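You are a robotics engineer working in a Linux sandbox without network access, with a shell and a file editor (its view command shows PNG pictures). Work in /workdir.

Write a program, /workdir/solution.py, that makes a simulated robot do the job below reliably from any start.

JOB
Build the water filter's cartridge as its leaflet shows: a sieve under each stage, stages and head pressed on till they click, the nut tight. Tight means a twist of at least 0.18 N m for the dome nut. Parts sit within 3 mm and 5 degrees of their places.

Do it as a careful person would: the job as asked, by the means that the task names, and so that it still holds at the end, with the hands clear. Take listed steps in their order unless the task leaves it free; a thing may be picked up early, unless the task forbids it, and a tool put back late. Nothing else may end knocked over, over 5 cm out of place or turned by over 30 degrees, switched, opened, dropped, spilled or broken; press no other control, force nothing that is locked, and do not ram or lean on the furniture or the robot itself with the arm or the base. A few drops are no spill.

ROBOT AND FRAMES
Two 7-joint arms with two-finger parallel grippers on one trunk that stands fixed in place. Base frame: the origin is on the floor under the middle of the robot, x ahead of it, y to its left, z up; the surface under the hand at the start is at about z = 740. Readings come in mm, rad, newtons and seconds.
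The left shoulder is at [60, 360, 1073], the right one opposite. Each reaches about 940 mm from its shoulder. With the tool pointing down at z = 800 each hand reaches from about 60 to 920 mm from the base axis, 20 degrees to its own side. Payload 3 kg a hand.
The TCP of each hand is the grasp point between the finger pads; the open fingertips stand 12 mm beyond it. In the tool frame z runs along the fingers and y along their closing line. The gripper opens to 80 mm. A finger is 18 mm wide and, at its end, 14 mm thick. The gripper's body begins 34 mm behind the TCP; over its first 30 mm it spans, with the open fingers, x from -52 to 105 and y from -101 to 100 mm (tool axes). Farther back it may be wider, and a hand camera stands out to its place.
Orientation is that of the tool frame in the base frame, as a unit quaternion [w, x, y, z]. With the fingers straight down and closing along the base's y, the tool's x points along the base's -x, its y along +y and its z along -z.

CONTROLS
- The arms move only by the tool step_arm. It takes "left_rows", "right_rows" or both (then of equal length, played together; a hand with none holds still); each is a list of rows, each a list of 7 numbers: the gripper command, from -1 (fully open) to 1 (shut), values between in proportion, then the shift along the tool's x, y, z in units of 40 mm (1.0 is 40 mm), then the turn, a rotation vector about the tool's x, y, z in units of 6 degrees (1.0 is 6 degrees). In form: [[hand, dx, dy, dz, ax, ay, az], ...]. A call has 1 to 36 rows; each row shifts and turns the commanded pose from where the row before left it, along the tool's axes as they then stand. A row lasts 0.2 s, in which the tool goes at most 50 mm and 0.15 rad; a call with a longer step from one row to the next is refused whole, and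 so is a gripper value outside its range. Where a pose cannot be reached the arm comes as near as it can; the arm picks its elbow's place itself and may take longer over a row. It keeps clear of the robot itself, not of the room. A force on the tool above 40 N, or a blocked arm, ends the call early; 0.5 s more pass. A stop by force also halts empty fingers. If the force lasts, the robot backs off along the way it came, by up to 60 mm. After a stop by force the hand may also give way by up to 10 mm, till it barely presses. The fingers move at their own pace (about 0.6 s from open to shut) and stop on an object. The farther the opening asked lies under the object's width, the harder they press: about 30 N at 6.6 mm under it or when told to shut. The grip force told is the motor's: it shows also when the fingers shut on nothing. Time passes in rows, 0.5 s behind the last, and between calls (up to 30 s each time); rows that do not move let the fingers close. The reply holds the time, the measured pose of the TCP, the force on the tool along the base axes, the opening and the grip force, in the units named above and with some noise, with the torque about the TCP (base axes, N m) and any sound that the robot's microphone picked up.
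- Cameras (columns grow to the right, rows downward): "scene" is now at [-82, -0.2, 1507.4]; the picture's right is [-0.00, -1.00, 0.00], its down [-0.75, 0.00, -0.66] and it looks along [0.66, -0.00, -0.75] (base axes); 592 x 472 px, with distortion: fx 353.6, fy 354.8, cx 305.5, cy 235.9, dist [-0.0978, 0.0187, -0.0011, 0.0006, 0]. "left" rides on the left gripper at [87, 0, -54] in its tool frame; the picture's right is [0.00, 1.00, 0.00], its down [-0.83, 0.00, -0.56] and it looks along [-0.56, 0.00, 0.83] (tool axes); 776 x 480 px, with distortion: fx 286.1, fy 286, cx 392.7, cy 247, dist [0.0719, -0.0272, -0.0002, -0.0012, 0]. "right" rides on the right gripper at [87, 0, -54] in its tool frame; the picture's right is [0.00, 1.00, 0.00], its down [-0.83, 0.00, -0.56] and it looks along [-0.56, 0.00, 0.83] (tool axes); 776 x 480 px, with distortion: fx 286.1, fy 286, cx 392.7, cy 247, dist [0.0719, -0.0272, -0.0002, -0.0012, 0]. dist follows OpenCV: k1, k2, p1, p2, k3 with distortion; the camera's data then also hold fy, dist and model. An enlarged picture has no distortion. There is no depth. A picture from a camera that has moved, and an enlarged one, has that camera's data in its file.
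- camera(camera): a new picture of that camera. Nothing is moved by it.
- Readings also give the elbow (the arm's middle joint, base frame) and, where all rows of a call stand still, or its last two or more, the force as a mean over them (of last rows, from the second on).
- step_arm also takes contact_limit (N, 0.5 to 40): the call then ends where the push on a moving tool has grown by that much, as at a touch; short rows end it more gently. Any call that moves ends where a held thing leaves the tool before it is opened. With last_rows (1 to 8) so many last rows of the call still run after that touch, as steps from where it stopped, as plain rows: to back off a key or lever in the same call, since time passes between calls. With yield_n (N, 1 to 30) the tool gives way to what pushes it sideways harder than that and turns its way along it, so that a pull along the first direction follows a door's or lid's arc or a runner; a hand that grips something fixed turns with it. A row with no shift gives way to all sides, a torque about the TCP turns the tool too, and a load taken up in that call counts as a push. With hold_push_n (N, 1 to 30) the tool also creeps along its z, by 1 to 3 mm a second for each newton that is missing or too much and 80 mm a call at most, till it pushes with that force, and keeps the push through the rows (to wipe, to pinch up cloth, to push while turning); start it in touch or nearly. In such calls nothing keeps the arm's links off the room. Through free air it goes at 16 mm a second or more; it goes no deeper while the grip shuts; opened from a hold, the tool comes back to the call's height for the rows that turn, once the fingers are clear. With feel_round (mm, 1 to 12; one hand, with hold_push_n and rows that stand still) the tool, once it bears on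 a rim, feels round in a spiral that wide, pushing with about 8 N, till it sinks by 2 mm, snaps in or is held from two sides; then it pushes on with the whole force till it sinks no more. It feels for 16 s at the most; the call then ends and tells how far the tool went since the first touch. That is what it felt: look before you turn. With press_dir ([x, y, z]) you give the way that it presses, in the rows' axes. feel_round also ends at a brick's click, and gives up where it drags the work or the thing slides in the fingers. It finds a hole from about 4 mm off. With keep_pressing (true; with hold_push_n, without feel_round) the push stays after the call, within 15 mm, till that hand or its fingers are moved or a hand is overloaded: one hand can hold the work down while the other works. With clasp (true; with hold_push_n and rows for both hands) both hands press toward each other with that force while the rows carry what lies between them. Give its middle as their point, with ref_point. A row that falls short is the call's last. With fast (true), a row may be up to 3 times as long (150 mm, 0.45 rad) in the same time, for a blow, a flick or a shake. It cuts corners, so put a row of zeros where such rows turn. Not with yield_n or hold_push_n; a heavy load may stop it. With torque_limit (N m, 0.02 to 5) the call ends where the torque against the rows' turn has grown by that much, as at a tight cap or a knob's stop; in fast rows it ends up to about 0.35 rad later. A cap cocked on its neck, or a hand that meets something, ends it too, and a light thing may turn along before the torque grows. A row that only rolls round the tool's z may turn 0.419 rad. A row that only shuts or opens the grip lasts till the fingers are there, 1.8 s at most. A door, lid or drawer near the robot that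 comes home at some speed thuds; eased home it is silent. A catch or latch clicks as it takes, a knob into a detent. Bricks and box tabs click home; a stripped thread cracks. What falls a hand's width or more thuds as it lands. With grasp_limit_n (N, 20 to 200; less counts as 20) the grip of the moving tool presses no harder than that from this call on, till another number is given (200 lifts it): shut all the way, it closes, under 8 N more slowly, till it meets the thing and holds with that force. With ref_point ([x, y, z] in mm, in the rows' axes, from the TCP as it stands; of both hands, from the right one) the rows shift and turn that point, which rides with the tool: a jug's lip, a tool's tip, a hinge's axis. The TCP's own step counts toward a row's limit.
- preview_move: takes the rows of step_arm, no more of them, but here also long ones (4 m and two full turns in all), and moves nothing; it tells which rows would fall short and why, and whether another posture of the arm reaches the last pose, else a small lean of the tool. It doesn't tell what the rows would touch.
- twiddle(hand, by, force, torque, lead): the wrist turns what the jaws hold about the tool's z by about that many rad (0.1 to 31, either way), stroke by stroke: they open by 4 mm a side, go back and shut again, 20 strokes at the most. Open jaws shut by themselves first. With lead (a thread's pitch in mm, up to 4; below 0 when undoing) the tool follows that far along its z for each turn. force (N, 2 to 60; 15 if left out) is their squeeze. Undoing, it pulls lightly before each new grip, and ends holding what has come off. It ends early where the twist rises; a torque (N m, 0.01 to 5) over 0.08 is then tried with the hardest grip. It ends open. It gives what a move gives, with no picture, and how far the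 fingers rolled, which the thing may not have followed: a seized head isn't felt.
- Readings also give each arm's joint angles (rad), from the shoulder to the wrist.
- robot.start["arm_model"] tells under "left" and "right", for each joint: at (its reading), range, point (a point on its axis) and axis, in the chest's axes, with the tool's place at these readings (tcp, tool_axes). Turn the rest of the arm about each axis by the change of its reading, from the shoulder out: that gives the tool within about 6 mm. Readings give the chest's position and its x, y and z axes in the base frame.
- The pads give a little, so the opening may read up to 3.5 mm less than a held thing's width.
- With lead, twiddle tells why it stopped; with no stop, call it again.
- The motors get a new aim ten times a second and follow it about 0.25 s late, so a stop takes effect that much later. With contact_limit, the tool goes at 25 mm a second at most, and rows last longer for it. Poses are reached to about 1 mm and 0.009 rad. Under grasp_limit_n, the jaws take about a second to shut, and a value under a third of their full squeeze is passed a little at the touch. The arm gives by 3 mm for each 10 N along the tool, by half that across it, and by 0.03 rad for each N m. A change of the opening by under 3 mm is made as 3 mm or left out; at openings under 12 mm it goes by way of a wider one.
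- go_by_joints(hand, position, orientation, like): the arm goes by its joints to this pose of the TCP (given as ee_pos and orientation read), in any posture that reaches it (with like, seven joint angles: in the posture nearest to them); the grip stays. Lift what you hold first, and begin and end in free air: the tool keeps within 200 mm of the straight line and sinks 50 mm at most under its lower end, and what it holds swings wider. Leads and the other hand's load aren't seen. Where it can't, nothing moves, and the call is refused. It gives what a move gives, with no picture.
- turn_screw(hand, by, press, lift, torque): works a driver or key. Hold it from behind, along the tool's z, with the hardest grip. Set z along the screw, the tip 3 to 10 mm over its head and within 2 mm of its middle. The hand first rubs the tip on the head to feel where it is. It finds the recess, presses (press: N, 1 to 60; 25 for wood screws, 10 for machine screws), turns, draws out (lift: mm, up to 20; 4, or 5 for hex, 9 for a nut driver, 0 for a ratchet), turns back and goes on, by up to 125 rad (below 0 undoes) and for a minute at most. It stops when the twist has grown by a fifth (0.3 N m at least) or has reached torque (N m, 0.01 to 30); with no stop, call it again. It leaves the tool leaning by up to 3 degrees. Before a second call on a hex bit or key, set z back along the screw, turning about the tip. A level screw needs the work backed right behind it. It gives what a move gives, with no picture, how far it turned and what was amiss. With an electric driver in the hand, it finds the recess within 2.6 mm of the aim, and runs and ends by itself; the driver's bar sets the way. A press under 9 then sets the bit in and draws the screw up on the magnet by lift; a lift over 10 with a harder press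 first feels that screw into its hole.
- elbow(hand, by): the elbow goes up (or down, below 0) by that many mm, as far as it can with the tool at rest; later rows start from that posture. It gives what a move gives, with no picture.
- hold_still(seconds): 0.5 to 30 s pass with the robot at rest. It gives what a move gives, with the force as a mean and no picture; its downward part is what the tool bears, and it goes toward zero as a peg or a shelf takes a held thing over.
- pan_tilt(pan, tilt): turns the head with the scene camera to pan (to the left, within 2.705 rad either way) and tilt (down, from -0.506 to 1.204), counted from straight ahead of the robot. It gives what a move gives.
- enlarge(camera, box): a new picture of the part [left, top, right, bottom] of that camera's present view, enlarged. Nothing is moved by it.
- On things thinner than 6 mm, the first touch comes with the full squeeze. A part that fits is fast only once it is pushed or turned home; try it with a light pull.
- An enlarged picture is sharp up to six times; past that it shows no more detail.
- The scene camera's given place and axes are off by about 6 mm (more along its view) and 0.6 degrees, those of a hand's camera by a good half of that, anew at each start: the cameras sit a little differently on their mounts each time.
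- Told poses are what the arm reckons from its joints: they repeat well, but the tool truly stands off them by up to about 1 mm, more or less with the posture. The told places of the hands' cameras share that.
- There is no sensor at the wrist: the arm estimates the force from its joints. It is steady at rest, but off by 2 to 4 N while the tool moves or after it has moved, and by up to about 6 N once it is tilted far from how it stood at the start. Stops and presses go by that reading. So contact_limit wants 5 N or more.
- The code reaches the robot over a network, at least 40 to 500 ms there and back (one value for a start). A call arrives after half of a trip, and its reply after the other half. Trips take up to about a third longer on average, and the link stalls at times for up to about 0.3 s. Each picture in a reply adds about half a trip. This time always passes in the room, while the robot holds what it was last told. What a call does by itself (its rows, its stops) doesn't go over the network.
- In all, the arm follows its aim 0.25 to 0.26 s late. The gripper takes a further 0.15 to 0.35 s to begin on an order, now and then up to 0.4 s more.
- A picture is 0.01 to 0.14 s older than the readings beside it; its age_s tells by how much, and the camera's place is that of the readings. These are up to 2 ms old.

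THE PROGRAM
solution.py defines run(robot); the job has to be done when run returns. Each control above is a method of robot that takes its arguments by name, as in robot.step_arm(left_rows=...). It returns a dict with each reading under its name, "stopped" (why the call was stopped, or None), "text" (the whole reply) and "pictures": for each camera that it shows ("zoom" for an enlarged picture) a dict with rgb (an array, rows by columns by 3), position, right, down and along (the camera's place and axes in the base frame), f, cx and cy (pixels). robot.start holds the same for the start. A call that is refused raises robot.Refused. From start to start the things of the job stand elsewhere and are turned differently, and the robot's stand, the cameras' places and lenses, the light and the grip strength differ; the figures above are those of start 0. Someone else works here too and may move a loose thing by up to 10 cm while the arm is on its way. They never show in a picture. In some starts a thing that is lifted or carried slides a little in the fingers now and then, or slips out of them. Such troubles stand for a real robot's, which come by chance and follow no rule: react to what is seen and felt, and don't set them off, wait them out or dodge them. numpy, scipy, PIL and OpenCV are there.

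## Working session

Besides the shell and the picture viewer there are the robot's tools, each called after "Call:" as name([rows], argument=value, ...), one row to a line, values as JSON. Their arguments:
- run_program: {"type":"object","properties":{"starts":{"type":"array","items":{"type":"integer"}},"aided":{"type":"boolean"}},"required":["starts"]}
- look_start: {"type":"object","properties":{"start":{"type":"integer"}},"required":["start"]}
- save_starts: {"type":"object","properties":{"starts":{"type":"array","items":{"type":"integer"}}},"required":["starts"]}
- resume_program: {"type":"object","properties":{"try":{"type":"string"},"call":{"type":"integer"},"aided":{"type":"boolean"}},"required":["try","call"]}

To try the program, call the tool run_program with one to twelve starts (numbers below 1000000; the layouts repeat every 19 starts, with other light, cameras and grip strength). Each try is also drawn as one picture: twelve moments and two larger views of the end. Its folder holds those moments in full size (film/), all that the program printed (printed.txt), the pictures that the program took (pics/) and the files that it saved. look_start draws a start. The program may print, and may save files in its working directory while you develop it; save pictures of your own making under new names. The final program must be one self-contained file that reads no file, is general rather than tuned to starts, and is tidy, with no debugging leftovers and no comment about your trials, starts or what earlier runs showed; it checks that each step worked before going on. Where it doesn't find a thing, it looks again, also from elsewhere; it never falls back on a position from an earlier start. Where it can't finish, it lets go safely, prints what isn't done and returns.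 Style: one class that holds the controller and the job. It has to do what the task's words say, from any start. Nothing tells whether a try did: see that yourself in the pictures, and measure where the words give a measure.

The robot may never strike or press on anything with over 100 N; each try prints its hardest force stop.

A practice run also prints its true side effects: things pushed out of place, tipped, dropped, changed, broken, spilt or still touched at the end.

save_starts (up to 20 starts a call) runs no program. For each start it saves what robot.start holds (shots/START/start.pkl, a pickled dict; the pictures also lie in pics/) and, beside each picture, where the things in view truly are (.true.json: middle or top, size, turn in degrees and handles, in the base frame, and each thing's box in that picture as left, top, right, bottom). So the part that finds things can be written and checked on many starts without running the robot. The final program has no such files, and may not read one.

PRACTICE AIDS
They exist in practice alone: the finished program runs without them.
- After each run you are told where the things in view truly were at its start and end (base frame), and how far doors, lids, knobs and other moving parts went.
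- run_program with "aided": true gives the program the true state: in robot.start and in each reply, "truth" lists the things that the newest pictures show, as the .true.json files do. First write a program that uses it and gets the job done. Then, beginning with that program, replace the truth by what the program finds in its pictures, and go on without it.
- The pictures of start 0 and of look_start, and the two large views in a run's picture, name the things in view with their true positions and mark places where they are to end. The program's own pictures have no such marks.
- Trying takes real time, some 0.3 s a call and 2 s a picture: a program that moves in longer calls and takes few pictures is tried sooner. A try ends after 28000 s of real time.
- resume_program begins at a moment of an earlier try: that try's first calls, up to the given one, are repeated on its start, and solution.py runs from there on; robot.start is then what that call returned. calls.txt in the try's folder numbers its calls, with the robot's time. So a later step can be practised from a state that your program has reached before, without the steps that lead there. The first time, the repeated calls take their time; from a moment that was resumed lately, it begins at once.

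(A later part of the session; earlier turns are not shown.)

```bash
cd /workdir && cat src/f_job.py | head -420
```

```text
# ---------------------------------------------------------------- the job

class CartridgeBuilder:
    """Drives the robot through the job. A step that goes wrong raises RuntimeError and is tried anew."""

    def __init__(self, robot):
        self.robot, self.now = robot, robot.start
        self.arms = {hand: arm_from(robot.start, hand) for hand in HANDS}
        self.aim = {hand: self.tool(hand) for hand in HANDS}
        self.opening = dict.fromkeys(HANDS, 80)
        self.held = dict.fromkeys(HANDS)
        self.mount = {hand: np.eye(4) for hand in HANDS}
        self.cameras = {}
        self.rest = {}
        for hand, arm in self.arms.items():
            camera = as_view(robot.start["pictures"][hand], np.eye(4))
            self.cameras[hand] = Record(at=np.linalg.inv(self.tool(hand)) @ camera.told, f=camera.f,
                                        cx=camera.cx, cy=camera.cy, size=np.array(camera.rgb.shape[1::-1]))
            home, easy = pose([400, arm.side * 450, 1100], DOWN), np.array([0, 0, 0, 2, 0, 1.1, 0])
            self.rest[hand] = Record(tool=home, joints=follow(arm, easy, path([forward(arm, easy)[0], home], 40, .2))[-1])
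        self.table = self.board = None
        self.leaflets, self.stands, self.tower, self.loose = [], [], [], []
        self.tower_lost = True
        self.tried = []
        self.clicks = 0

    # ------------------------------------------------------------ controls

    def call(self, control, **arguments):
        reply = getattr(self.robot, control)(**arguments)
        if "left_ee_pos" in reply:
            self.now = reply
        self.clicks += str(reply.get("heard")).count("snap")
        return reply

    def tool(self, hand):
        w, x, y, z = self.now[hand + "_orientation"]
        return pose(self.now[hand + "_ee_pos"], Rotation.from_quat([x, y, z, w]).as_matrix())

    def joints(self, hand):
        return np.array(self.now[hand + "_joint angles"], float)

    def width(self, hand):
        return self.now[hand + "_grip_width"]

    def off(self, hand, goal):
        """How far the tool is from a pose, in mm; a turn counts as much as it does 300 mm away."""
        step = step_between(self.tool(hand), goal)
        return max(np.linalg.norm(step[:3]), 300 * np.linalg.norm(step[3:]))

    def move(self, hand, *stops, stride=40, bend=.14, **limits):
        """Takes the tool along straight lines. Tells whether it stopped short."""
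        poses = [self.aim[hand]] + path([self.aim[hand], *stops], stride, bend)
        units = np.r_[[40] * 3, [np.radians(6)] * 3]
        fingers_at = 1 - min(self.opening[hand], 80) / 40
        rows = [[fingers_at, *(step_between(a, b) / units).tolist()] for a, b in zip(poses, poses[1:])]
        for first in range(0, len(rows), 36):
            stopped = self.call("step_arm", **{hand + "_rows": rows[first:first + 36]}, **limits)["stopped"]
            self.aim[hand] = poses[min(first + 36, len(rows))]
            if "left the tool" in stopped if stopped else not limits and self.off(hand, self.aim[hand]) > 12:
                self.call("hold_still", seconds=1)  # the fingers or a slow joint may still be on their way
            if stopped and "row's line" in stopped:
                way = unit((poses[-1] - poses[0])[:3, 3])
                self.aim[hand] = pose(way * (way @ (self.tool(hand) - self.aim[hand])[:3, 3])) @ self.aim[hand]
                return True
            if stopped or self.off(hand, self.aim[hand]) > (30 if limits else 20):
                self.aim[hand] = self.tool(hand)
                return True
        return False

    def holds(self, hand):
        return bool(self.held[hand]) and self.width(hand) > 2

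    def glide(self, hand, *stops, **options):
        """A move that has to arrive, with what the hand holds."""
        short = self.move(hand, *stops, **options)
        if short and not self.now["stopped"] and self.off(hand, stops[-1]) < 60:
            short = self.move(hand, stops[-1], **options)
        if self.held[hand] and not self.holds(hand):
            raise RuntimeError(f"the {self.held[hand].kind} left the hand")
        if short and np.linalg.norm((self.tool(hand) - stops[-1])[:3, 3]) > 3:
            raise RuntimeError(f"the {hand} arm was stopped on its way")

    def settle(self, hand, goal, within=.5, **options):
        """Goes to a pose in free air, and takes up what the arm has drifted by on its long ways."""
        for _ in range(5):
            self.glide(hand, goal, **options)
            miss = (self.tool(hand) - goal)[:3, 3]
            if np.linalg.norm(miss * (1, 1, .4)) < within:
                return
            self.aim[hand] = pose(.8 * miss) @ self.aim[hand]

    def grip(self, hand, opening):
        self.opening[hand] = opening
        self.move(hand, self.aim[hand])

    def let_go(self, hand, opening):
        self.held[hand] = None
        self.grip(hand, opening)

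    # ------------------------------------------------------------ the room, and ways through it

    def ground(self):
        table = ((-2000, -2000, -200), (2000, 2000, 0)), pose(TABLE * Z)
        return [table, self.board, *self.stands] if self.board else [table]

    def floor(self, points):
        """The height of the table or the board under points."""
        if not self.board:
            return np.full(len(points), BOARD)
        box, frame = self.board
        return np.where(distance(box, local(frame, points) * (1, 1, 0)) <= 0, BOARD, TABLE)

    def on_tower(self, part):
        return np.linalg.norm((part.frame - self.tower[0].frame)[:2, 3]) < 55

    def support(self, part):
        """The height of what a part lies on, as a function like floor."""
        lowest = place(part.frame, shape(part.kind).hull)[:, 2].min()
        return (lambda points: lowest) if self.on_tower(part) else self.floor

    def things(self, without=()):
        return [(part.kind, part.frame) for part in self.tower + self.loose if all(part is not p for p in without)]

    def forget(self, part):
        self.loose = [other for other in self.loose if other is not part]

    def hand_solids(self, hand):
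        return [(box, self.tool(hand)) for box in fingers(self.width(hand)) + HAND_BODY]

    def arm_solids(self, hand):
        balls = zip(LINK_RADII, map(pose, links(self.arms[hand], self.joints(hand))))
        return self.hand_solids(hand) + list(balls)

    def room(self, hand, poses, opening, track=None, touched=(), load=None, spare=0):
        """At each pose: how much room is left round the hand, its load and, with a track, the arm.
        The hand may come right up to the touched parts; from other things it keeps spare mm more."""
        points, keep = hand_points(round(opening))
        if load:
            hull = place(load.frame, shape(load.kind).hull)
            points, keep = np.vstack([points, hull]), np.r_[keep, np.full(len(hull), 4)]
        points, bare = np.array([place(tool, points) for tool in poses]), 0 * keep
        others = self.things(touched) + self.leaflets
        if track:
            points = np.hstack([points, [links(self.arms[hand], joints) for joints in track]])
            keep, bare = (np.r_[room, np.add(LINK_RADII, 8)] for room in (keep, bare))
            others += self.arm_solids(OTHER[hand])
        return np.min([clearance(self.ground(), points, keep), clearance(others, points, keep + spare),
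                       clearance([(part.kind, part.frame) for part in touched], points, bare)], 0)

    def bearing(self, hand, point):
        return heading_of(point[:3] - self.arms[hand].points[0])

    def neutral(self, hand, point):
        """The tool pointing down at a point, with the wrist in the middle of its range."""
        return pose(point, turn(Z, self.bearing(hand, point) - 30 * self.arms[hand].side) @ DOWN)

    def works(self, hand, stops, opening, joints=None, **how):
        """The joint angles on the way from stop to stop, for an arm that has come to the first from its
        rest or with these angles; None where it cannot go that way."""
        if self.room(hand, stops[:2], opening, **how).min() < 0:
            return None
        if joints is None:
            start = self.rest[hand]
            middle = self.neutral(hand, (start.tool[:3, 3] + stops[0][:3, 3]) / 2)
            track = follow(self.arms[hand], start.joints, path([start.tool, middle, stops[0]], 90, .3))
            if not track:
                return None
            joints = track[-1]
        poses = stops[:1] + path(stops, 15, .3)
        track = follow(self.arms[hand], joints, poses)
        return track if track and self.room(hand, poses, opening, track, **how).min() >= 0 else None

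    def ways(self, hand, goal, joints):
        """Lists of stops that lead to a goal with about these joint angles, the shortest first."""
        start, now, chance = self.tool(hand), self.joints(hand), np.random.default_rng(0)
        top = max(start[2, 3], goal[2, 3])
        ways = [[goal]] + [[raised(end, top + more - end[2, 3]) for end in (start, goal)] + [goal] for more in (0, 70)]
        swing = [forward(self.arms[hand], now + share * (joints - now))[0] for share in (1 / 3, 2 / 3)]
        for size in np.linspace(20, 220, 120):
            first, last = (raised(backed(end, chance.uniform(0, 60)), chance.uniform(0, size)) for end in (start, goal))
            shifts = size * chance.normal((-.2, 0, .4), .4) + size * chance.normal(0, .2, (2, 3))
            ways.append([first, *(pose(shift) @ stop for shift, stop in zip(shifts, swing)), last, goal])
        return ways[:3] + sorted(ways[3:], key=lambda way: len(path([start] + way, 30, .2)))

    def travel(self, hand, choices, opening=None, **how):
        """Goes by a clear way to the first stop of one of the choices, such that its other stops can
        follow. Gives that choice."""
        arm, start, load = self.arms[hand], self.tool(hand), self.held[hand]
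        opening = self.width(hand) if opening is None else opening
        ends = ((stops, track) for stops in choices if (track := self.works(hand, stops, opening, **how)))
        for stops, (joints, *_) in islice(ends, 6):
            for spare, way in product((12, 0), self.ways(hand, stops[0], joints)):
                poses = [start] + path([start] + way, 25, .2)
                track = follow(arm, self.joints(hand), poses)
                if not track or not self.works(hand, stops, opening, track[-1], **how):
                    continue
                room = self.room(hand, poses, opening, track, load=load, spare=spare)
                if room.min() >= min(0, room[0] - .5, room[-1] - .5):
                    self.opening[hand] = self.opening[hand] if load else opening
                    self.glide(hand, *np.repeat(way, 2, axis=0)[:-1], stride=30 if load else 45)
                    return stops
        raise RuntimeError(f"there is no clear way for the {hand} arm")

    def at_rest(self, hand):
        return np.linalg.norm((self.tool(hand) - self.rest[hand].tool)[:3, 3]) < 15

    def park(self, hand):
        rest = self.rest[hand]
        if not self.at_rest(hand):
            self.travel(hand, [[rest.tool]])
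        if abs(self.joints(hand) - rest.joints).max() > .15:
            self.call("go_by_joints", hand=hand, position=rest.tool[:3, 3].tolist(), orientation=[0, 0, 1, 0],
                      like=rest.joints.tolist())
            self.aim[hand] = self.tool(hand)

    # ------------------------------------------------------------ looking

    def look(self, hand, point=None, reach=0, without=()):
        """A picture of all that the hand's camera sees, or of what lies within reach of a point."""
        camera = self.cameras[hand]
        camera.frame = self.tool(hand) @ camera.at @ self.mount[hand]
        middle, half = camera.size / 2, camera.size / 2
        if point is not None:
            rim = pixels(camera, point + surface(int(reach)))
            half = half * np.clip(np.max(np.ptp(rim, axis=0) / camera.size), 1 / 6, 1)
            middle = np.clip((rim.min(0) + rim.max(0)) / 2, half, camera.size - half)
        box = np.r_[middle - half, middle + half].round().astype(int).tolist()
        picture = self.call("enlarge", camera=hand, box=box)["pictures"]["zoom"]
        view = as_view(picture, self.mount[hand], None if point is None else camera.cast)
        camera.cast = view.cast if point is None else camera.cast
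        view.hand, view.blockers = hand, self.hand_solids(hand)[:6]
        cover(view, view.blockers)
        if point is None or point[2] < BOARD + 48:  # the cartridge stands out from all other things
            cover(view, self.leaflets + self.things(without))
        return view

    def overview(self, without):
        """A wide picture from each hand."""
        views = [self.look(hand, without=without) for hand in HANDS]
        for view in views:
            cover(view, self.arm_solids(OTHER[view.hand]) + self.hand_solids(view.hand)[:7])
        return views

    def lookouts(self, without):
        """Overviews of the table from one place after another."""
        middle = self.board[1][1, 3] if self.board else -30
        for x, y, lean in ((600, 240, 20), (690, 170, 20), (480, 330, 15), (640, 400, 5)):
            for hand, arm in self.arms.items():
                spots = [np.array([x - back, middle + arm.side * (y + back), 1150]) for back in range(0, 150, 20)]
                self.travel(hand, ([pose(spot, turn(Y, lean) @ DOWN)] for spot in spots), 80)
            yield self.overview(without)

    def map_table(self, views):
        self.table = find_table(views)
        self.board = find_board(views, self.table)
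        self.leaflets = [find_leaflet(views, self.board, side) for side in (1, -1)]
        for view in views:
            cover(view, self.leaflets)

    def find_tower(self):
        """Finds the cage with what is built on it. Gives each hand's picture of it from afar."""
        for views in self.lookouts(self.tower + self.loose):
            self.map_table(views)
            for _ in range(3):
                _, point, wide = strongest_spot(views, self.table, "purple", 35)
                cage = recognise(self.look(wide.hand, point, 105, self.tower + self.loose), "cage", point, self.floor)
                foot = cage.frame[:3, 3] * (1, 1, 0) + BOARD * Z
                self.tower = self.tower or [Record(kind="cage", frame=pose(foot))]
                self.shift_tower(foot - self.tower[0].frame[:3, 3])
                if cage.mark > FAIR * .7 and self.fit_tower(wide.hand):
                    return {hand: self.look(hand, foot + 50 * Z, 85, self.tower) for hand in HANDS}
                cover(wide, [(45, pose(point))])
        raise RuntimeError("the cage is not in sight")

    def calibrate(self, hand, far_view):
        """Learns how the hand's camera really sits, from pictures of the cage in all parts of its view."""
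        top, views = place(self.tower[0].frame, 55 * Z), [far_view]
        bearing = self.bearing(hand, top)
        for heading, seen_at in ((-70, (20, -80, 135)), (0, (0, 0, 105)), (70, (20, 80, 135))):
            rotations = [turn(Z, bearing) @ turn(Y, lean) @ turn(Z, heading) @ DOWN for lean in (0, -15, -30, -45)]
            self.travel(hand, ([pose(top, rotation) @ pose(np.negative(seen_at))] for rotation in rotations), 80)
            views.append(self.look(hand, top, 78, self.tower))
        error, cage, share = fit_mount(views, pose(top * (1, 1, 0) + BOARD * Z))
        if share < .5:
            raise RuntimeError(f"the {hand} camera's pictures of the cage do not agree")
        self.mount[hand], self.tower[0].frame = error, cage

    def missing(self):
        kinds = ["cage"] + ORDER
        for part in self.tower + self.loose:
            kinds.remove(part.kind)
        return kinds

    def hunt(self, views, colour, size, kinds):
        """Enlarges one patch of a colour after another, till the missing parts of these kinds are found."""
        misses = 0
        while misses < 5 and (wanted := [kind for kind in kinds if kind in self.missing()]):
            amount, point, wide = strongest_spot(views, self.table, colour, size)
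            if amount < .04:
                return
            view, finds = self.look(wide.hand, point, max(shape(kind).reach for kind in wanted) + 25), []
            seen = colours_at(view, window(view, point, 40, 2).points)
            for kind in sorted(wanted, key=lambda kind: -seen[STAGES.get(kind, "white")].sum()):
                finds.append(recognise(view, kind, point, self.floor))
                if finds[-1].mark > SURE:
                    break
            best = max(finds, key=lambda find: find.mark)
            if best.mark > FAIR:
                if best.kind != "seal" and abs(gap_under(best.kind, best.frame, self.floor)) < 6:
                    best.frame = grounded(view, best.kind, best.frame, self.floor)
                self.loose.append(best)
                for view in views:
                    cover(view, [(best.kind, best.frame)], 3)
            else:
                misses += 1
                cover(wide, [(int(size + 14), pose(point))])

    def drop_gone(self, views):
        """Forgets the loose parts that are no longer where they were."""
        for part in self.loose:
            seeing = [view for view in views if shows(view, place(part.frame, shape(part.kind).middle))]
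            if seeing and max(likeness(view, part.kind, part.frame) for view in seeing) < .35:
                self.forget(part)

    def survey(self, needed):
        """Finds the parts that are missing, from further places till the needed ones are among them."""
        for views in self.lookouts(self.loose):
            self.drop_gone(views)
            for view in views:
                cover(view, self.things(), 3)
            self.hunt(views, "purple", 15, [*STAGES, "head"])
            self.hunt(views, "blue", 9, ["seal"])
            self.hunt(views, "white", 12, ["sieve", "dome"])
            self.hunt(views, "white", 7, ["nut"])
            if all(needed.count(kind) <= sum(part.kind == kind for part in self.loose) for kind in needed):
                break
        for hand in HANDS:
            self.park(hand)

    def take_stock(self, needed):
        self.drop_gone(self.overview(self.loose))
        if self.missing():
            self.survey(needed)

    def inspect(self, hand, part, slack=14):
        """Measures a loose part from close by till it shows twice in one place, or else forgets it."""
        model = shape(part.kind)
        for slack in (slack, 14, 14, 14, 14):
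            middle = place(part.frame, model.middle)
            view = self.look(hand, middle, model.reach + slack, [part] + self.tower)
            found = recognise(view, part.kind, middle, self.support(part), slack, [part.frame])
            if found.mark < FAIR:
                break
            part.frame = levelled(view, found)
            if np.linalg.norm(place(part.frame, model.middle) - middle) < 4:
                return
        self.forget(part)
        raise RuntimeError(f"the {part.kind} is not where it was")

    def see_load(self, hand):
        """Measures how the part sits in the fingers, where it may have slid or swung."""
        part, tool = self.held[hand], self.tool(hand)
        model, expected = shape(part.kind), tool @ part.frame
        view = self.look(hand, place(expected, model.middle), model.reach + 12)
        axis = unit(part.frame[:3, 2] * (1, 0, 1))
        centred = pose(part.frame[:3, 3] * (1, 0, 1), np.stack([np.cross(Y, axis), Y, axis], 1))
        spins = (0, -12, 12, -24, 24) if part.kind == "nut" else (0,)
        guesses = [tool @ pose([x, 0, z], turn(Y, swung)) @ centred @ pose(rotation=turn(Z, spin))
                   for swung, z, x, spin in product((0, -14, 14, -30, 30, -48, 48), (0, 5, -5, 10), (0, -5, 5), spins)]

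        def belief(frame):
            return np.exp(-.5 * (max(abs(local(tool, frame[:3, 3])[1]) - 1.5, 0) / 2) ** 2)

        if part.kind == "seal":  # the rubber is squeezed along the picture's width
            view.frame = view.frame @ np.diag([.89, 1, 1, 1])
        found = confirm(view, part.kind, guesses, "X", belief)
        if found.mark < .35:
            raise RuntimeError(f"the {part.kind} does not show in the hand")
        frame = np.linalg.inv(tool) @ levelled(view, found, expected[:3, 2])
        slid, sight = (frame - part.frame)[:3, 3], unit((frame - self.cameras[hand].at)[:3, 3])
        if model.reach < 24 and abs(np.cross(slid, sight)[1]) < 2 and abs(slid @ sight) < 5:
            frame = pose(-(slid @ sight) * sight) @ frame  # a small, squeezed part's size tells its distance badly
        part.frame = frame

    def shift_tower(self, shift):
        for part in self.tower:
            part.frame = pose(shift) @ part.frame

    def fit_tower(self, hand):
        """Measures where the cartridge stands, by its topmost parts. Tells whether they showed there."""
        top = [part for part in self.tower if part.kind not in ("sieve", "seal", "nut")][-2:]
        middle = place(top[-1].frame, shape(top[-1].kind).middle + 10 * Z)
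        view = self.look(hand, middle, shape(top[-1].kind).reach + 14, self.tower)
        if self.held[hand]:
            view.blockers.append((self.held[hand].kind, self.load_pose(hand)))
        finds = []
        for start in [0 * X] + [3 * turn(Z, heading) @ X for heading in range(0, 360, 60)]:
            shift, share = fit_stack(view, [(part.kind, pose(start) @ part.frame) for part in top])
            finds.append((share, start + shift))
        share, shift = max(finds, key=lambda find: find[0])
        self.tower_lost = share < FAIR
        if not self.tower_lost:
            self.shift_tower(shift)
        return not self.tower_lost

    def see_tower(self, hand):
        if not self.fit_tower(hand):
            raise RuntimeError("the cartridge is not where it was")

    # ------------------------------------------------------------ choosing a grip

    def fitted(self, kind):
        return next(part for part in self.tower if part.kind == kind)

    def seat(self, kind):
        """The pose in which a part is to end, and how high above it the part begins to go in or on."""
        if kind in ON_STUD:
```

```bash
cd /workdir && sed -n 420,900p src/f_job.py
```

```text
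        if kind in ON_STUD:
            return pose(self.fitted("head").frame[:3, 3] + ON_STUD[kind] * Z), shape("head").height - ON_STUD[kind]
        below = [part for part in self.tower if part.kind != "sieve"][-1]
        depth = 14.8 if kind == "sieve" else 10.3
        return pose(below.frame[:3, 3] + (shape(below.kind).height - depth) * Z), depth

    def headings(self, hand, point, in_hand):
        """The upright attitudes of a held part, those first that leave the wrist most at ease."""
        closing = heading_of(in_hand[1, :3]) - 90
        return [turn(Z, self.bearing(hand, point) + offset - closing) for offset in EASY_FIRST]

    def fittings(self, hand, kind, in_hand):
        """Ways onto the cartridge: the tool's poses high over the place, at the mouth and at the end."""
        seat, depth = self.seat(kind)
        for rotation in self.headings(hand, seat[:3, 3], in_hand):
            turns = (90, 0, -90, -100) if kind == "nut" else (0,)
            tools = [pose(seat[:3, 3], turn(Z, degrees) @ rotation) @ np.linalg.inv(in_hand) for degrees in turns]
            ends = [raised(tool, 20 if kind == "seal" else 1) for tool in tools]
            yield [raised(tools[0], depth + 45), raised(tools[0], depth), *ends]

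    def spots(self, part):
        """Free and level places within reach of both hands."""
        x, y = np.mgrid[420:600:30, -210:211:30].reshape(2, -1)
        points = np.stack([x, y + self.tower[0].frame[1, 3] / 2, 0 * x], 1)
        points[:, 2] = self.floor(points)
        rims = points[:, None] + ring(50, 0, 20)[0]
        level = np.ptp(self.floor(rims.reshape(-1, 3)).reshape(len(points), -1), axis=1) == 0
        inside = [cv2.pointPolygonTest(self.table, tuple(point[:2]), True) for point in points]
        free = np.minimum(clearance(self.things([part]) + self.stands, points[:, None] + 15 * Z), inside).clip(0, 110)
        merit = free + points[:, 2] - .1 * np.linalg.norm(points - part.frame[:3, 3], axis=1)
        return [points[i] for i in np.argsort(-merit) if level[i] and free[i] > 55][:3]

    def set_downs(self, hand, kind, in_hand, opening, spots, tilt):
        """Ways to set a held part down with so much tilt left: the tool's poses over the place, at the
        place, and drawn back."""
        model, (points, keep) = shape(kind), hand_points(round(opening))
        lean = heading_of(in_hand[[2, 0], 2] * (-1, 1))
        for spot in spots:
            for tool in self.attitudes_at(hand, spot, [lean - np.copysign(tilt, lean)], EASY_FIRST[::3]):
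                tool = pose(spot - place(tool @ in_hand, model.middle)) @ tool
                part_low = place(tool @ in_hand, model.hull)[:, 2].min() - spot[2]
                lift = max(-part_low, spot[2] + np.max(keep + .5 - place(tool, points)[:, 2]))
                if part_low + lift < 8:
                    tool = raised(tool, lift)
                    yield [raised(tool, 40), tool, backed(tool, 45)]

    def options(self, part, grips):
        """The ways for either hand to take a part by one of these grips, the handiest first."""
        frame, options = squared(part.kind, part.frame), []
        for grip in grips:
            tool = tool_on(frame, grip, self.floor)
            for hand in HANDS if tool is not None else ():
                apart = [step_between(old.tool, tool) for old in self.tried if old.hand == hand]
                if any(np.linalg.norm(step[:3]) < 10 and np.linalg.norm(step[3:]) < .2 for step in apart):
                    continue
                twist = abs(wrapped(heading_of(tool[:3, 1]) - 90 - self.bearing(hand, frame[:3, 3])))
                far = sum(np.linalg.norm(at[:3, 3] - self.arms[hand].points[0]) for at in (frame, self.tower[0].frame))
                cost = angle(tool[:3, 2], -Z) / 2 + abs(grip.lean) + twist / 8 + far / 10 + 40 * abs(tool[2, 1])
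                cost += 60 * sum(np.linalg.norm(step[3:]) < .7 for step in apart)
                options.append(Record(hand=hand, grip=grip, tool=tool, cost=cost, in_hand=np.linalg.inv(tool) @ frame))
        return sorted(options, key=lambda option: option.cost)

    def plan(self, part, resorts=RESORTS):
        """The hand and the grip for a part, by the first of the resorts that serves; None if none does."""
        spots, touched = self.spots(part), [part] + self.tower * int(self.on_tower(part))
        placeable = {}

        def can_place(option, tilt):
            hand, grip = option.hand, option.grip
            key = hand, *option.in_hand[:3, 2].round(1), round(grip.width), tilt
            if key not in placeable:
                ways = (self.fittings(hand, part.kind, option.in_hand) if tilt is None else
                        self.set_downs(hand, part.kind, option.in_hand, grip.width + 10, spots, tilt))
                near = [part] + self.tower * (tilt is None)
                placeable[key] = any(self.works(hand, way, grip.width + 6, touched=near) for way in ways)
            return placeable[key]

        for grips, play, spare, tilts in resorts:
            options = self.options(part, grips(part.kind, squared(part.kind, part.frame), play))
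            reachable = {}
            for tilt, (i, option) in product(tilts, enumerate(options)):
                if tilt is None and not option.grip.final:
                    continue
                if i not in reachable:
                    reachable[i] = self.works(option.hand, fetching(option.tool), option.grip.opening,
                                              touched=touched, spare=spare)
                if reachable[i] and can_place(option, tilt):
                    option.tilt, option.how = tilt, dict(touched=touched, spare=min(spare, 0))
                    return option
        return None

    # ------------------------------------------------------------ handling

    def pick(self, part, resorts=RESORTS):
        """Takes a loose part and lifts it. Gives the plan that it was taken by."""
        for _ in range(4):
            plan = self.plan(part, resorts)
            if not plan:
                self.forget(part)
                raise RuntimeError(f"no hand can take the {part.kind}")
            self.tried.append(plan)
            hand, grip, planned = plan.hand, plan.grip, squared(part.kind, part.frame)
            self.park(OTHER[hand])
            self.travel(hand, [fetching(plan.tool)], grip.opening, **plan.how)
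            self.inspect(hand, part)
            frame = alike(part.kind, part.frame, planned)
            tool = tool_on(frame, grip, self.floor)
            shift = np.linalg.norm(frame[:3, 3] - planned[:3, 3])
            if shift > 8 or unlike(part.kind, frame, planned) > 10:
                self.tried.pop()
            elif tool is not None and self.works(hand, fetching(tool), grip.opening, self.joints(hand), **plan.how):
                break
        else:
            raise RuntimeError(f"the {part.kind} does not lie still")
        self.settle(hand, backed(tool, 35), 1)
        self.glide(hand, tool, stride=5, contact_limit=9)
        self.grip(hand, 0)
        if not grip.least < self.width(hand) < grip.width + 3:
            raise RuntimeError(f"the fingers did not close on the {part.kind}")
        self.forget(part)
        self.held[hand] = Record(kind=part.kind, frame=np.linalg.inv(self.tool(hand)) @ frame, width=self.width(hand))
        self.glide(hand, raised(self.aim[hand], 8), raised(self.aim[hand], 50), stride=12)
        self.tried.pop()
        return plan

    def set_down(self, hand):
        """Stands the held part on a free place, as upright as the hand allows."""
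        part = self.held[hand]
        opening = min(part.width + 14, 80)
        spots = self.spots(Record(frame=self.tool(hand)))
        ways = (way for tilt in range(0, 181, 5)
                for way in self.set_downs(hand, part.kind, part.frame, opening - 4, spots, tilt))
        _, place_at, _ = self.travel(hand, ways, opening - 4)
        self.move(hand, place_at, stride=5, contact_limit=7)
        frame = self.load_pose(hand)
        self.let_go(hand, opening)
        self.glide(hand, backed(self.aim[hand], 60), stride=15)
        frame[:3, :3] = swing(frame[:3, 2], Z) @ frame[:3, :3]
        part.frame = raised(frame, -gap_under(part.kind, frame, self.floor))
        self.loose.append(part)
        over = place(part.frame, (shape(part.kind).height + 60) * Z)
        self.travel(hand, ([tool] for tool in self.attitudes_at(hand, over, (0, -20), EASY_FIRST)), 70)
        self.inspect(hand, part, 32)

    def next_part(self, kind):
        """Of the loose parts of a kind that are easy to take, the one nearest to the cartridge."""
        parts = sorted((part for part in self.loose if part.kind == kind),
                       key=lambda part: np.linalg.norm((part.frame - self.tower[0].frame)[:2, 3]))
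        if not parts:
            raise RuntimeError(f"the {kind} is not in sight")
        return next((part for part in parts if self.plan(part, EASY)), parts[0])

    def fetch(self, kind):
        """Gets a part into a hand that can take it onto the cartridge. Gives that hand."""
        for _ in range(6):
            self.take_stock([kind])
            plan = self.pick(self.next_part(kind))
            if plan.tilt is None:
                return plan.hand
            self.set_down(plan.hand)
            self.park(plan.hand)
        raise RuntimeError(f"the {kind} does not stand up")

    def load_pose(self, hand):
        return self.tool(hand) @ self.held[hand].frame

    def sink(self, hand, depth, force, stride=2):
        """Goes straight down by depth mm, or till the push has grown by force."""
        self.move(hand, raised(self.aim[hand], -depth), stride=stride, contact_limit=force)

    def line_up(self, hand, shift):
        """Brings the held part upright and just over the mouth of its place, but for a shift. Gives the place."""
        part = self.held[hand]
        for _ in range(2):
            self.travel(hand, self.fittings(hand, part.kind, part.frame), touched=self.tower)
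            if part.kind == "nut":
                self.hold_head(OTHER[hand])
            self.see_tower(hand)
            self.see_load(hand)
            if angle(self.load_pose(hand)[:3, 2], Z) < 6:
                break
        (seat, depth), now = self.seat(part.kind), self.load_pose(hand)
        upright = pose(seat[:3, 3] + shift + (depth + 2.5) * Z, swing(now[:3, 2], Z) @ now[:3, :3])
        goal = upright @ np.linalg.inv(part.frame)
        self.settle(hand, raised(goal, 12), 1.5, stride=15)
        self.settle(hand, goal, stride=3, contact_limit=7)
        return seat

    def above(self, hand, seat):
        """How high the held part still is above its place."""
        return self.load_pose(hand)[2, 3] - seat[2, 3]

    def enter(self, hand, force, down_to, within):
        """Lowers the held part toward a height over its place, till it meets a force. It has to get
        within so many mm of the place. Gives the place."""
        for shift in SHIFTS:
            seat, over = self.line_up(hand, shift), self.aim[hand]
            self.sink(hand, self.above(hand, seat) - down_to, force)
            if self.holds(hand) and self.above(hand, seat) < within:
                return seat
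            self.glide(hand, raised(over, 20), stride=10)
        raise RuntimeError(f"the {self.held[hand].kind} does not go in")

    def is_seated(self, hand, kind):
        """Looks whether a part sits in its place."""
        model, (seat, _) = shape(kind), self.seat(kind)
        view = self.look(hand, place(seat, model.middle), model.reach + 12, self.tower)
        view.blockers += [(part.kind, part.frame) for part in self.tower if part.kind != kind][-1:]
        found = confirm(view, kind, [seat] + [pose(2 * way) @ seat for way in (X, -X, Y, -Y)])
        frame = levelled(view, found)
        miss = frame[:3, 3] - seat[:3, 3]
        return found.mark > .35 and max(np.hypot(*miss[:2]), abs(miss[2])) < 2.8 and angle(frame[:3, 2], Z) < 4.5

    def nearer_hand(self):
        """Leaves the cartridge to the hand that is nearer to it. Gives that hand."""
        hand = min(HANDS, key=lambda hand: np.linalg.norm(self.tower[0].frame[:3, 3] - self.arms[hand].points[0]))
        self.park(OTHER[hand])
        return hand

    def attitudes_at(self, hand, point, leans, offsets):
        """Poses of the tool at a point: leaned by so much, and turned by so much to the hand's own side."""
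        bearing, side = self.bearing(hand, point), self.arms[hand].side
        return (pose(point, turn(Z, bearing + side * offset) @ turn(Y, lean) @ DOWN)
                for lean in leans for offset in offsets)

    def check_top(self, kind):
        """Looks whether a part has come to lie on the cartridge. Tells whether it is fitted."""
        hand, model, (seat, depth) = self.nearer_hand(), shape(kind), self.seat(kind)
        over = place(seat, max(depth + 30, model.height + 40) * Z)
        tools = self.attitudes_at(hand, over, (0, -20), (0, -25, 25, -50, 50))
        self.travel(hand, ([raised(tool, more)] for tool in tools for more in (0, 30)), 60)
        self.see_tower(hand)
        seat, _ = self.seat(kind)
        if kind in ("sieve", "dome", "seal") and self.is_seated(hand, kind):
            self.tower.append(Record(kind=kind, frame=seat))
            return True
        finds = []
        for guess in (raised(seat, height) for height in np.linspace(0, depth, int(depth / 15) + 2)):
            middle, floor = place(guess, model.middle), self.support(Record(kind=kind, frame=guess))
            view = self.look(hand, middle, model.reach + 25, self.tower)
            finds.append(recognise(view, kind, middle, floor, 20, [guess]))
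        best = max(finds, key=lambda find: find.mark)
        if best.mark > FAIR and self.on_tower(best):
            self.loose.append(best)
        self.park(hand)
        return False

    def push_down(self, hand):
        """Pushes the seal down the stud, with a finger lying flat on it at each side."""
        seat, depth = self.seat("seal")
        ends = self.attitudes_at(hand, place(seat, 15 * Z), [-86], EASY_FIRST)
        start, _ = self.travel(hand, ([raised(end, depth + 4), raised(end, 1)] for end in ends), 20, touched=self.tower)
        self.settle(hand, start)
        self.sink(hand, depth + 25, 28, 3)
        self.glide(hand, start, stride=10)

    def hold_head(self, hand):
        """Takes the head's cap from the side, so that it cannot turn with the nut."""
        if self.opening[hand] == 0:
            return
        cap = place(self.fitted("head").frame, 17 * Z)
        holds = self.attitudes_at(hand, cap, (-88, -75), (-30, -45, -15, -60, 0, -75, 15, 30))
        _, hold = self.travel(hand, ([backed(hold, 75), hold] for hold in holds), 80, touched=self.tower)
        self.see_tower(hand)
        hold[:3, 3] = place(self.fitted("head").frame, 17 * Z)
        self.settle(hand, backed(hold, 50), 2)
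        self.settle(hand, hold, stride=5, contact_limit=9)
        self.grip(hand, 0)
        if not 52 < self.width(hand) < 61:
            raise RuntimeError("the fingers did not close on the head")

    def twist(self, hand):
        """The torque that the hand puts on the nut, as both arms feel it. Only its changes can be trusted."""
        return (self.now[hand + "_moment"][2] - self.now[OTHER[hand] + "_moment"][2]) / 2

    def turn_nut(self, hand, degrees, bend, limit=TIGHT + .05):
        """Turns the gripped nut down its thread, or till the torque has grown by a limit. Tells whether it has."""
        axis = self.seat("nut")[0][:3, 3]
        stops = [pose(axis - PITCH * a / 360 * Z, turn(Z, -a)) @ pose(-axis) @ self.aim[hand]
                 for a in np.linspace(0, degrees, int(np.radians(degrees) / bend) + 2)[1:]]
        return self.move(hand, *stops, bend=bend, torque_limit=limit)

    def see_nut(self, hand):
        """Measures how far down the stud the nut is, and how its wings stand."""
        nut, (seat, depth) = self.fitted("nut"), self.seat("nut")
        view = self.look(hand, place(nut.frame, 10 * Z), 34, self.tower)
        foot = np.r_[seat[:2, 3], nut.frame[2, 3]]
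        guesses = [pose(foot + z * Z, turn(Z, lag) @ nut.frame[:3, :3])
                   for z in (-.5, -2.5, 1.5) for lag in sorted(range(-72, 97, 12), key=abs)]
        found = confirm(view, "nut", guesses, "xXY")
        if found.mark < .35 or np.linalg.norm((found.frame - seat)[:2, 3]) > 3:
            raise RuntimeError("the nut does not show on the stud")
        nut.frame = pose(np.r_[foot[:2], found.frame[2, 3]], found.frame[:3, :3])
        return nut.frame[2, 3] - seat[2, 3]

    # ------------------------------------------------------------ the steps

    def get_bearings(self):
        far_views = self.find_tower()
        for hand in HANDS:
            self.park(OTHER[hand])
            self.calibrate(hand, far_views[hand])
        self.park(HANDS[-1])
        self.map_table(next(self.lookouts(self.loose)))
        self.survey(ORDER)
        self.stands = [(SEAL_STAND, pose(part.frame[:3, 3], self.board[1][:3, :3]))
                       for part in self.loose if part.kind == "seal"]

    def lay_out(self):
        """Moves to free places the parts that would be hard to get at once the cartridge has grown."""
        self.take_stock([])
        later = copy(self)
        later.tower = list(self.tower)
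        for kind in ORDER:
            if any(part.kind == kind for part in later.loose):
                part = later.next_part(kind)
                if not later.plan(part, EASY) and self.plan(part, ASIDE):
                    self.set_down(self.pick(part, ASIDE).hand)
                    self.clear_hands()
                later.forget(part)
            later.tower.append(Record(kind=kind, frame=later.seat(kind)[0]))

    def lay_in(self, kind):
        """Lays a sieve into the top socket, or the dome over the stud."""
        hand = self.fetch(kind)
        seat = self.enter(hand, 7, -3, 3)
        self.let_go(hand, 18 if kind == "sieve" else 78)
        self.glide(hand, raised(self.aim[hand], 55), stride=12)
        if not self.is_seated(hand, kind):
            raise RuntimeError(f"the {kind} does not sit in its place")
        self.tower.append(Record(kind=kind, frame=seat))

    def press_on(self, kind):
        """Presses a stage or the head into the top socket till it clicks."""
        hand, clicks = self.fetch(kind), self.clicks
        seat = self.enter(hand, 13, -4, 5)
        for force in (26, 32, 36):
            if self.clicks == clicks:
                self.sink(hand, 30, force, 1.5)
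        if self.clicks == clicks:
            raise RuntimeError(f"the {kind} did not click")
        self.tower.append(Record(kind=kind, frame=seat))
        self.let_go(hand, min(self.width(hand) + 24, 80))

    def slip_on(self, kind):
        """Slips the seal over the stud, unless it hangs there already, and pushes it down to the head."""
        hanging = [part for part in self.loose if part.kind == kind and self.on_tower(part)]
        if hanging:
            self.forget(hanging[0])
        else:
            hand = self.fetch(kind)
            self.enter(hand, 24, 22, 46)
            self.let_go(hand, 60)
            self.glide(hand, raised(self.aim[hand], 55), stride=12)
        self.push_down(self.nearer_hand())
        if not self.check_top(kind):
            raise RuntimeError("the seal does not lie on the head")

    def start_nut(self, kind):
        """Sets the nut on the stud and turns it till the thread holds it against a light pull."""
        hand = self.fetch(kind)
        for shift in SHIFTS:
            self.line_up(hand, shift)
            self.sink(hand, 6.5, 14, 1)
            self.turn_nut(hand, 180, .25)
            before = self.tool(hand)[2, 3]
            level = raised(self.aim[hand], before - self.aim[hand][2, 3])
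            self.move(hand, raised(level, 4.5), stride=1.5)
            if self.holds(hand) and self.tool(hand)[2, 3] - before < 2.2:
                self.move(hand, level)
                self.tower.append(Record(kind=kind, frame=self.load_pose(hand), hand=hand))
                return self.let_go(hand, 52)
            self.glide(hand, raised(self.aim[hand], 25), stride=10)
        raise RuntimeError("the nut does not take the thread")

    def tighten(self):
        """Runs the nut down by half turns, till it has twice felt tight on the dome."""
        hand = self.fitted("nut").hand
        if self.at_rest(hand):
            self.travel(hand, self.fittings(hand, "nut", pose(13.5 * Z, DOWN)), 52, touched=self.tower)
            self.hold_head(OTHER[hand])
            self.see_tower(hand)
        times_tight = 0
        for _ in range(24):
            near = self.see_nut(hand) < 2.2
            times_tight += self.stroke(hand, self.regrip_nut(hand), near) and near
            if times_tight == 2:
                return
        raise RuntimeError("the nut does not get tight")

    def stroke(self, hand, degrees, gently):
        """Turns the nut so far or till it resists, and lets go. Tells whether it withstood the torque for tight."""
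        slack, end, stalls = self.twist(hand), heading_of(self.tool(hand)[:3, 0]) - degrees, 0
        self.turn_nut(hand, degrees, .12 if gently else .3)
        for _ in range(36):
            to_go = wrapped(heading_of(self.tool(hand)[:3, 0]) - end - 90) + 90
            if to_go < 5 or stalls == 3 or self.twist(hand) - slack > TIGHT:
                break
            stalls += self.turn_nut(hand, 5 if gently else to_go, .2, TIGHT + .25)
        self.fitted("nut").frame[:3, :3] = turn(Z, heading_of(self.tool(hand)[:3, 0]))
        twist = self.twist(hand)
        self.grip(hand, 52)
        return stalls == 3 or twist - self.twist(hand) > TIGHT - .1

    def regrip_nut(self, hand):
        """Turns the open hand back and takes the nut by its hub. Gives how far the wrist can then turn it."""
        nut, now = self.fitted("nut").frame, self.aim[hand]
        ahead = (heading_of(nut[:3, 0]) - heading_of(now[:3, 0])) % 180

        def turned(start, end):
            return [pose(nut[:3, 3] + 13.5 * Z, turn(Z, heading_of(now[:3, 0]) + 180 + a) @ DOWN)
                    for a in np.linspace(start, end, 4)]

        for degrees, back in product((180, 150, 120, 90), (ahead + 180, ahead, ahead - 180)):
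            poses = path([now, *turned(0, back), *turned(back, back - degrees)], 30, .2)
            if follow(self.arms[hand], self.joints(hand), poses):
                self.glide(hand, *turned(0, back), bend=.3)
                self.settle(hand, self.aim[hand], 1.2)
                self.grip(hand, 0)
                if not 15 < self.width(hand) < 22:
                    raise RuntimeError("the fingers did not close on the nut")
                return degrees
        raise RuntimeError("the wrist cannot turn the nut")

    # ------------------------------------------------------------ the whole job

    def clear_hands(self):
        """Sets down what the hands still hold, and takes them away from the work."""
        for hand in sorted(HANDS, key=lambda hand: self.tool(hand)[2, 2]):
            if self.opening[hand] == 0 and not self.holds(hand):
                self.let_go(hand, min(self.width(hand) + 22, 80))
            self.draw_back(hand)
        for hand in sorted(HANDS, key=lambda hand: (self.holds(hand), self.tool(hand)[2, 2])):
            if self.holds(hand):
                self.set_down(hand)
            self.park(hand)

    def draw_back(self, hand):
        """Draws the hand away from what is close by, the way that leaves it most room."""
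        tool, opening, load = self.tool(hand), self.width(hand), self.held[hand]
        if self.room(hand, [tool], opening, load=load)[0] < 25:
            end = max(backed(tool, 60), raised(tool, 60),
                      key=lambda end: self.room(hand, path([tool, end], 5, 1), opening, load=load).clip(None, 4).sum())
            self.move(hand, pose((end - tool)[:3, 3]) @ self.aim[hand], stride=12)

    def persist(self, step, *kind):
        """Does a step, and after a setback takes stock and tries again. Tells whether it got done."""
        self.tried, count = [], len(self.tower)
        for attempt in range(8):
            try:
                if attempt or step != self.tighten:
                    self.clear_hands()
                if self.tower_lost and step != self.get_bearings:
                    self.find_tower()
                    self.clear_hands()
                if kind and (len(self.tower) > count or attempt and kind[0] in self.missing() and self.check_top(*kind)):
                    return True
                step(*kind)
                return True
            except (RuntimeError, self.robot.Refused) as setback:
                print(f"Setback: {setback}.")
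        return False

    def build(self):
        ways = {"sieve": self.lay_in, "dome": self.lay_in, "seal": self.slip_on, "nut": self.start_nut}
        steps = [("finding the parts", self.get_bearings), ("laying the parts out", self.lay_out),
                 *((f"fitting the {kind}", ways.get(kind, self.press_on), kind) for kind in ORDER),
                 ("tightening the nut", self.tighten)]
        steps = steps[self.skip:]
        while steps and self.persist(*steps[0][1:]):
            del steps[0]
        if not self.persist(self.clear_hands):
            steps.append(("clearing the hands",))
        print("Not done: " + ", ".join(step[0] for step in steps) if steps else "The cartridge is built.")

    skip = 0


def run(robot):
    CartridgeBuilder(robot).build()
```

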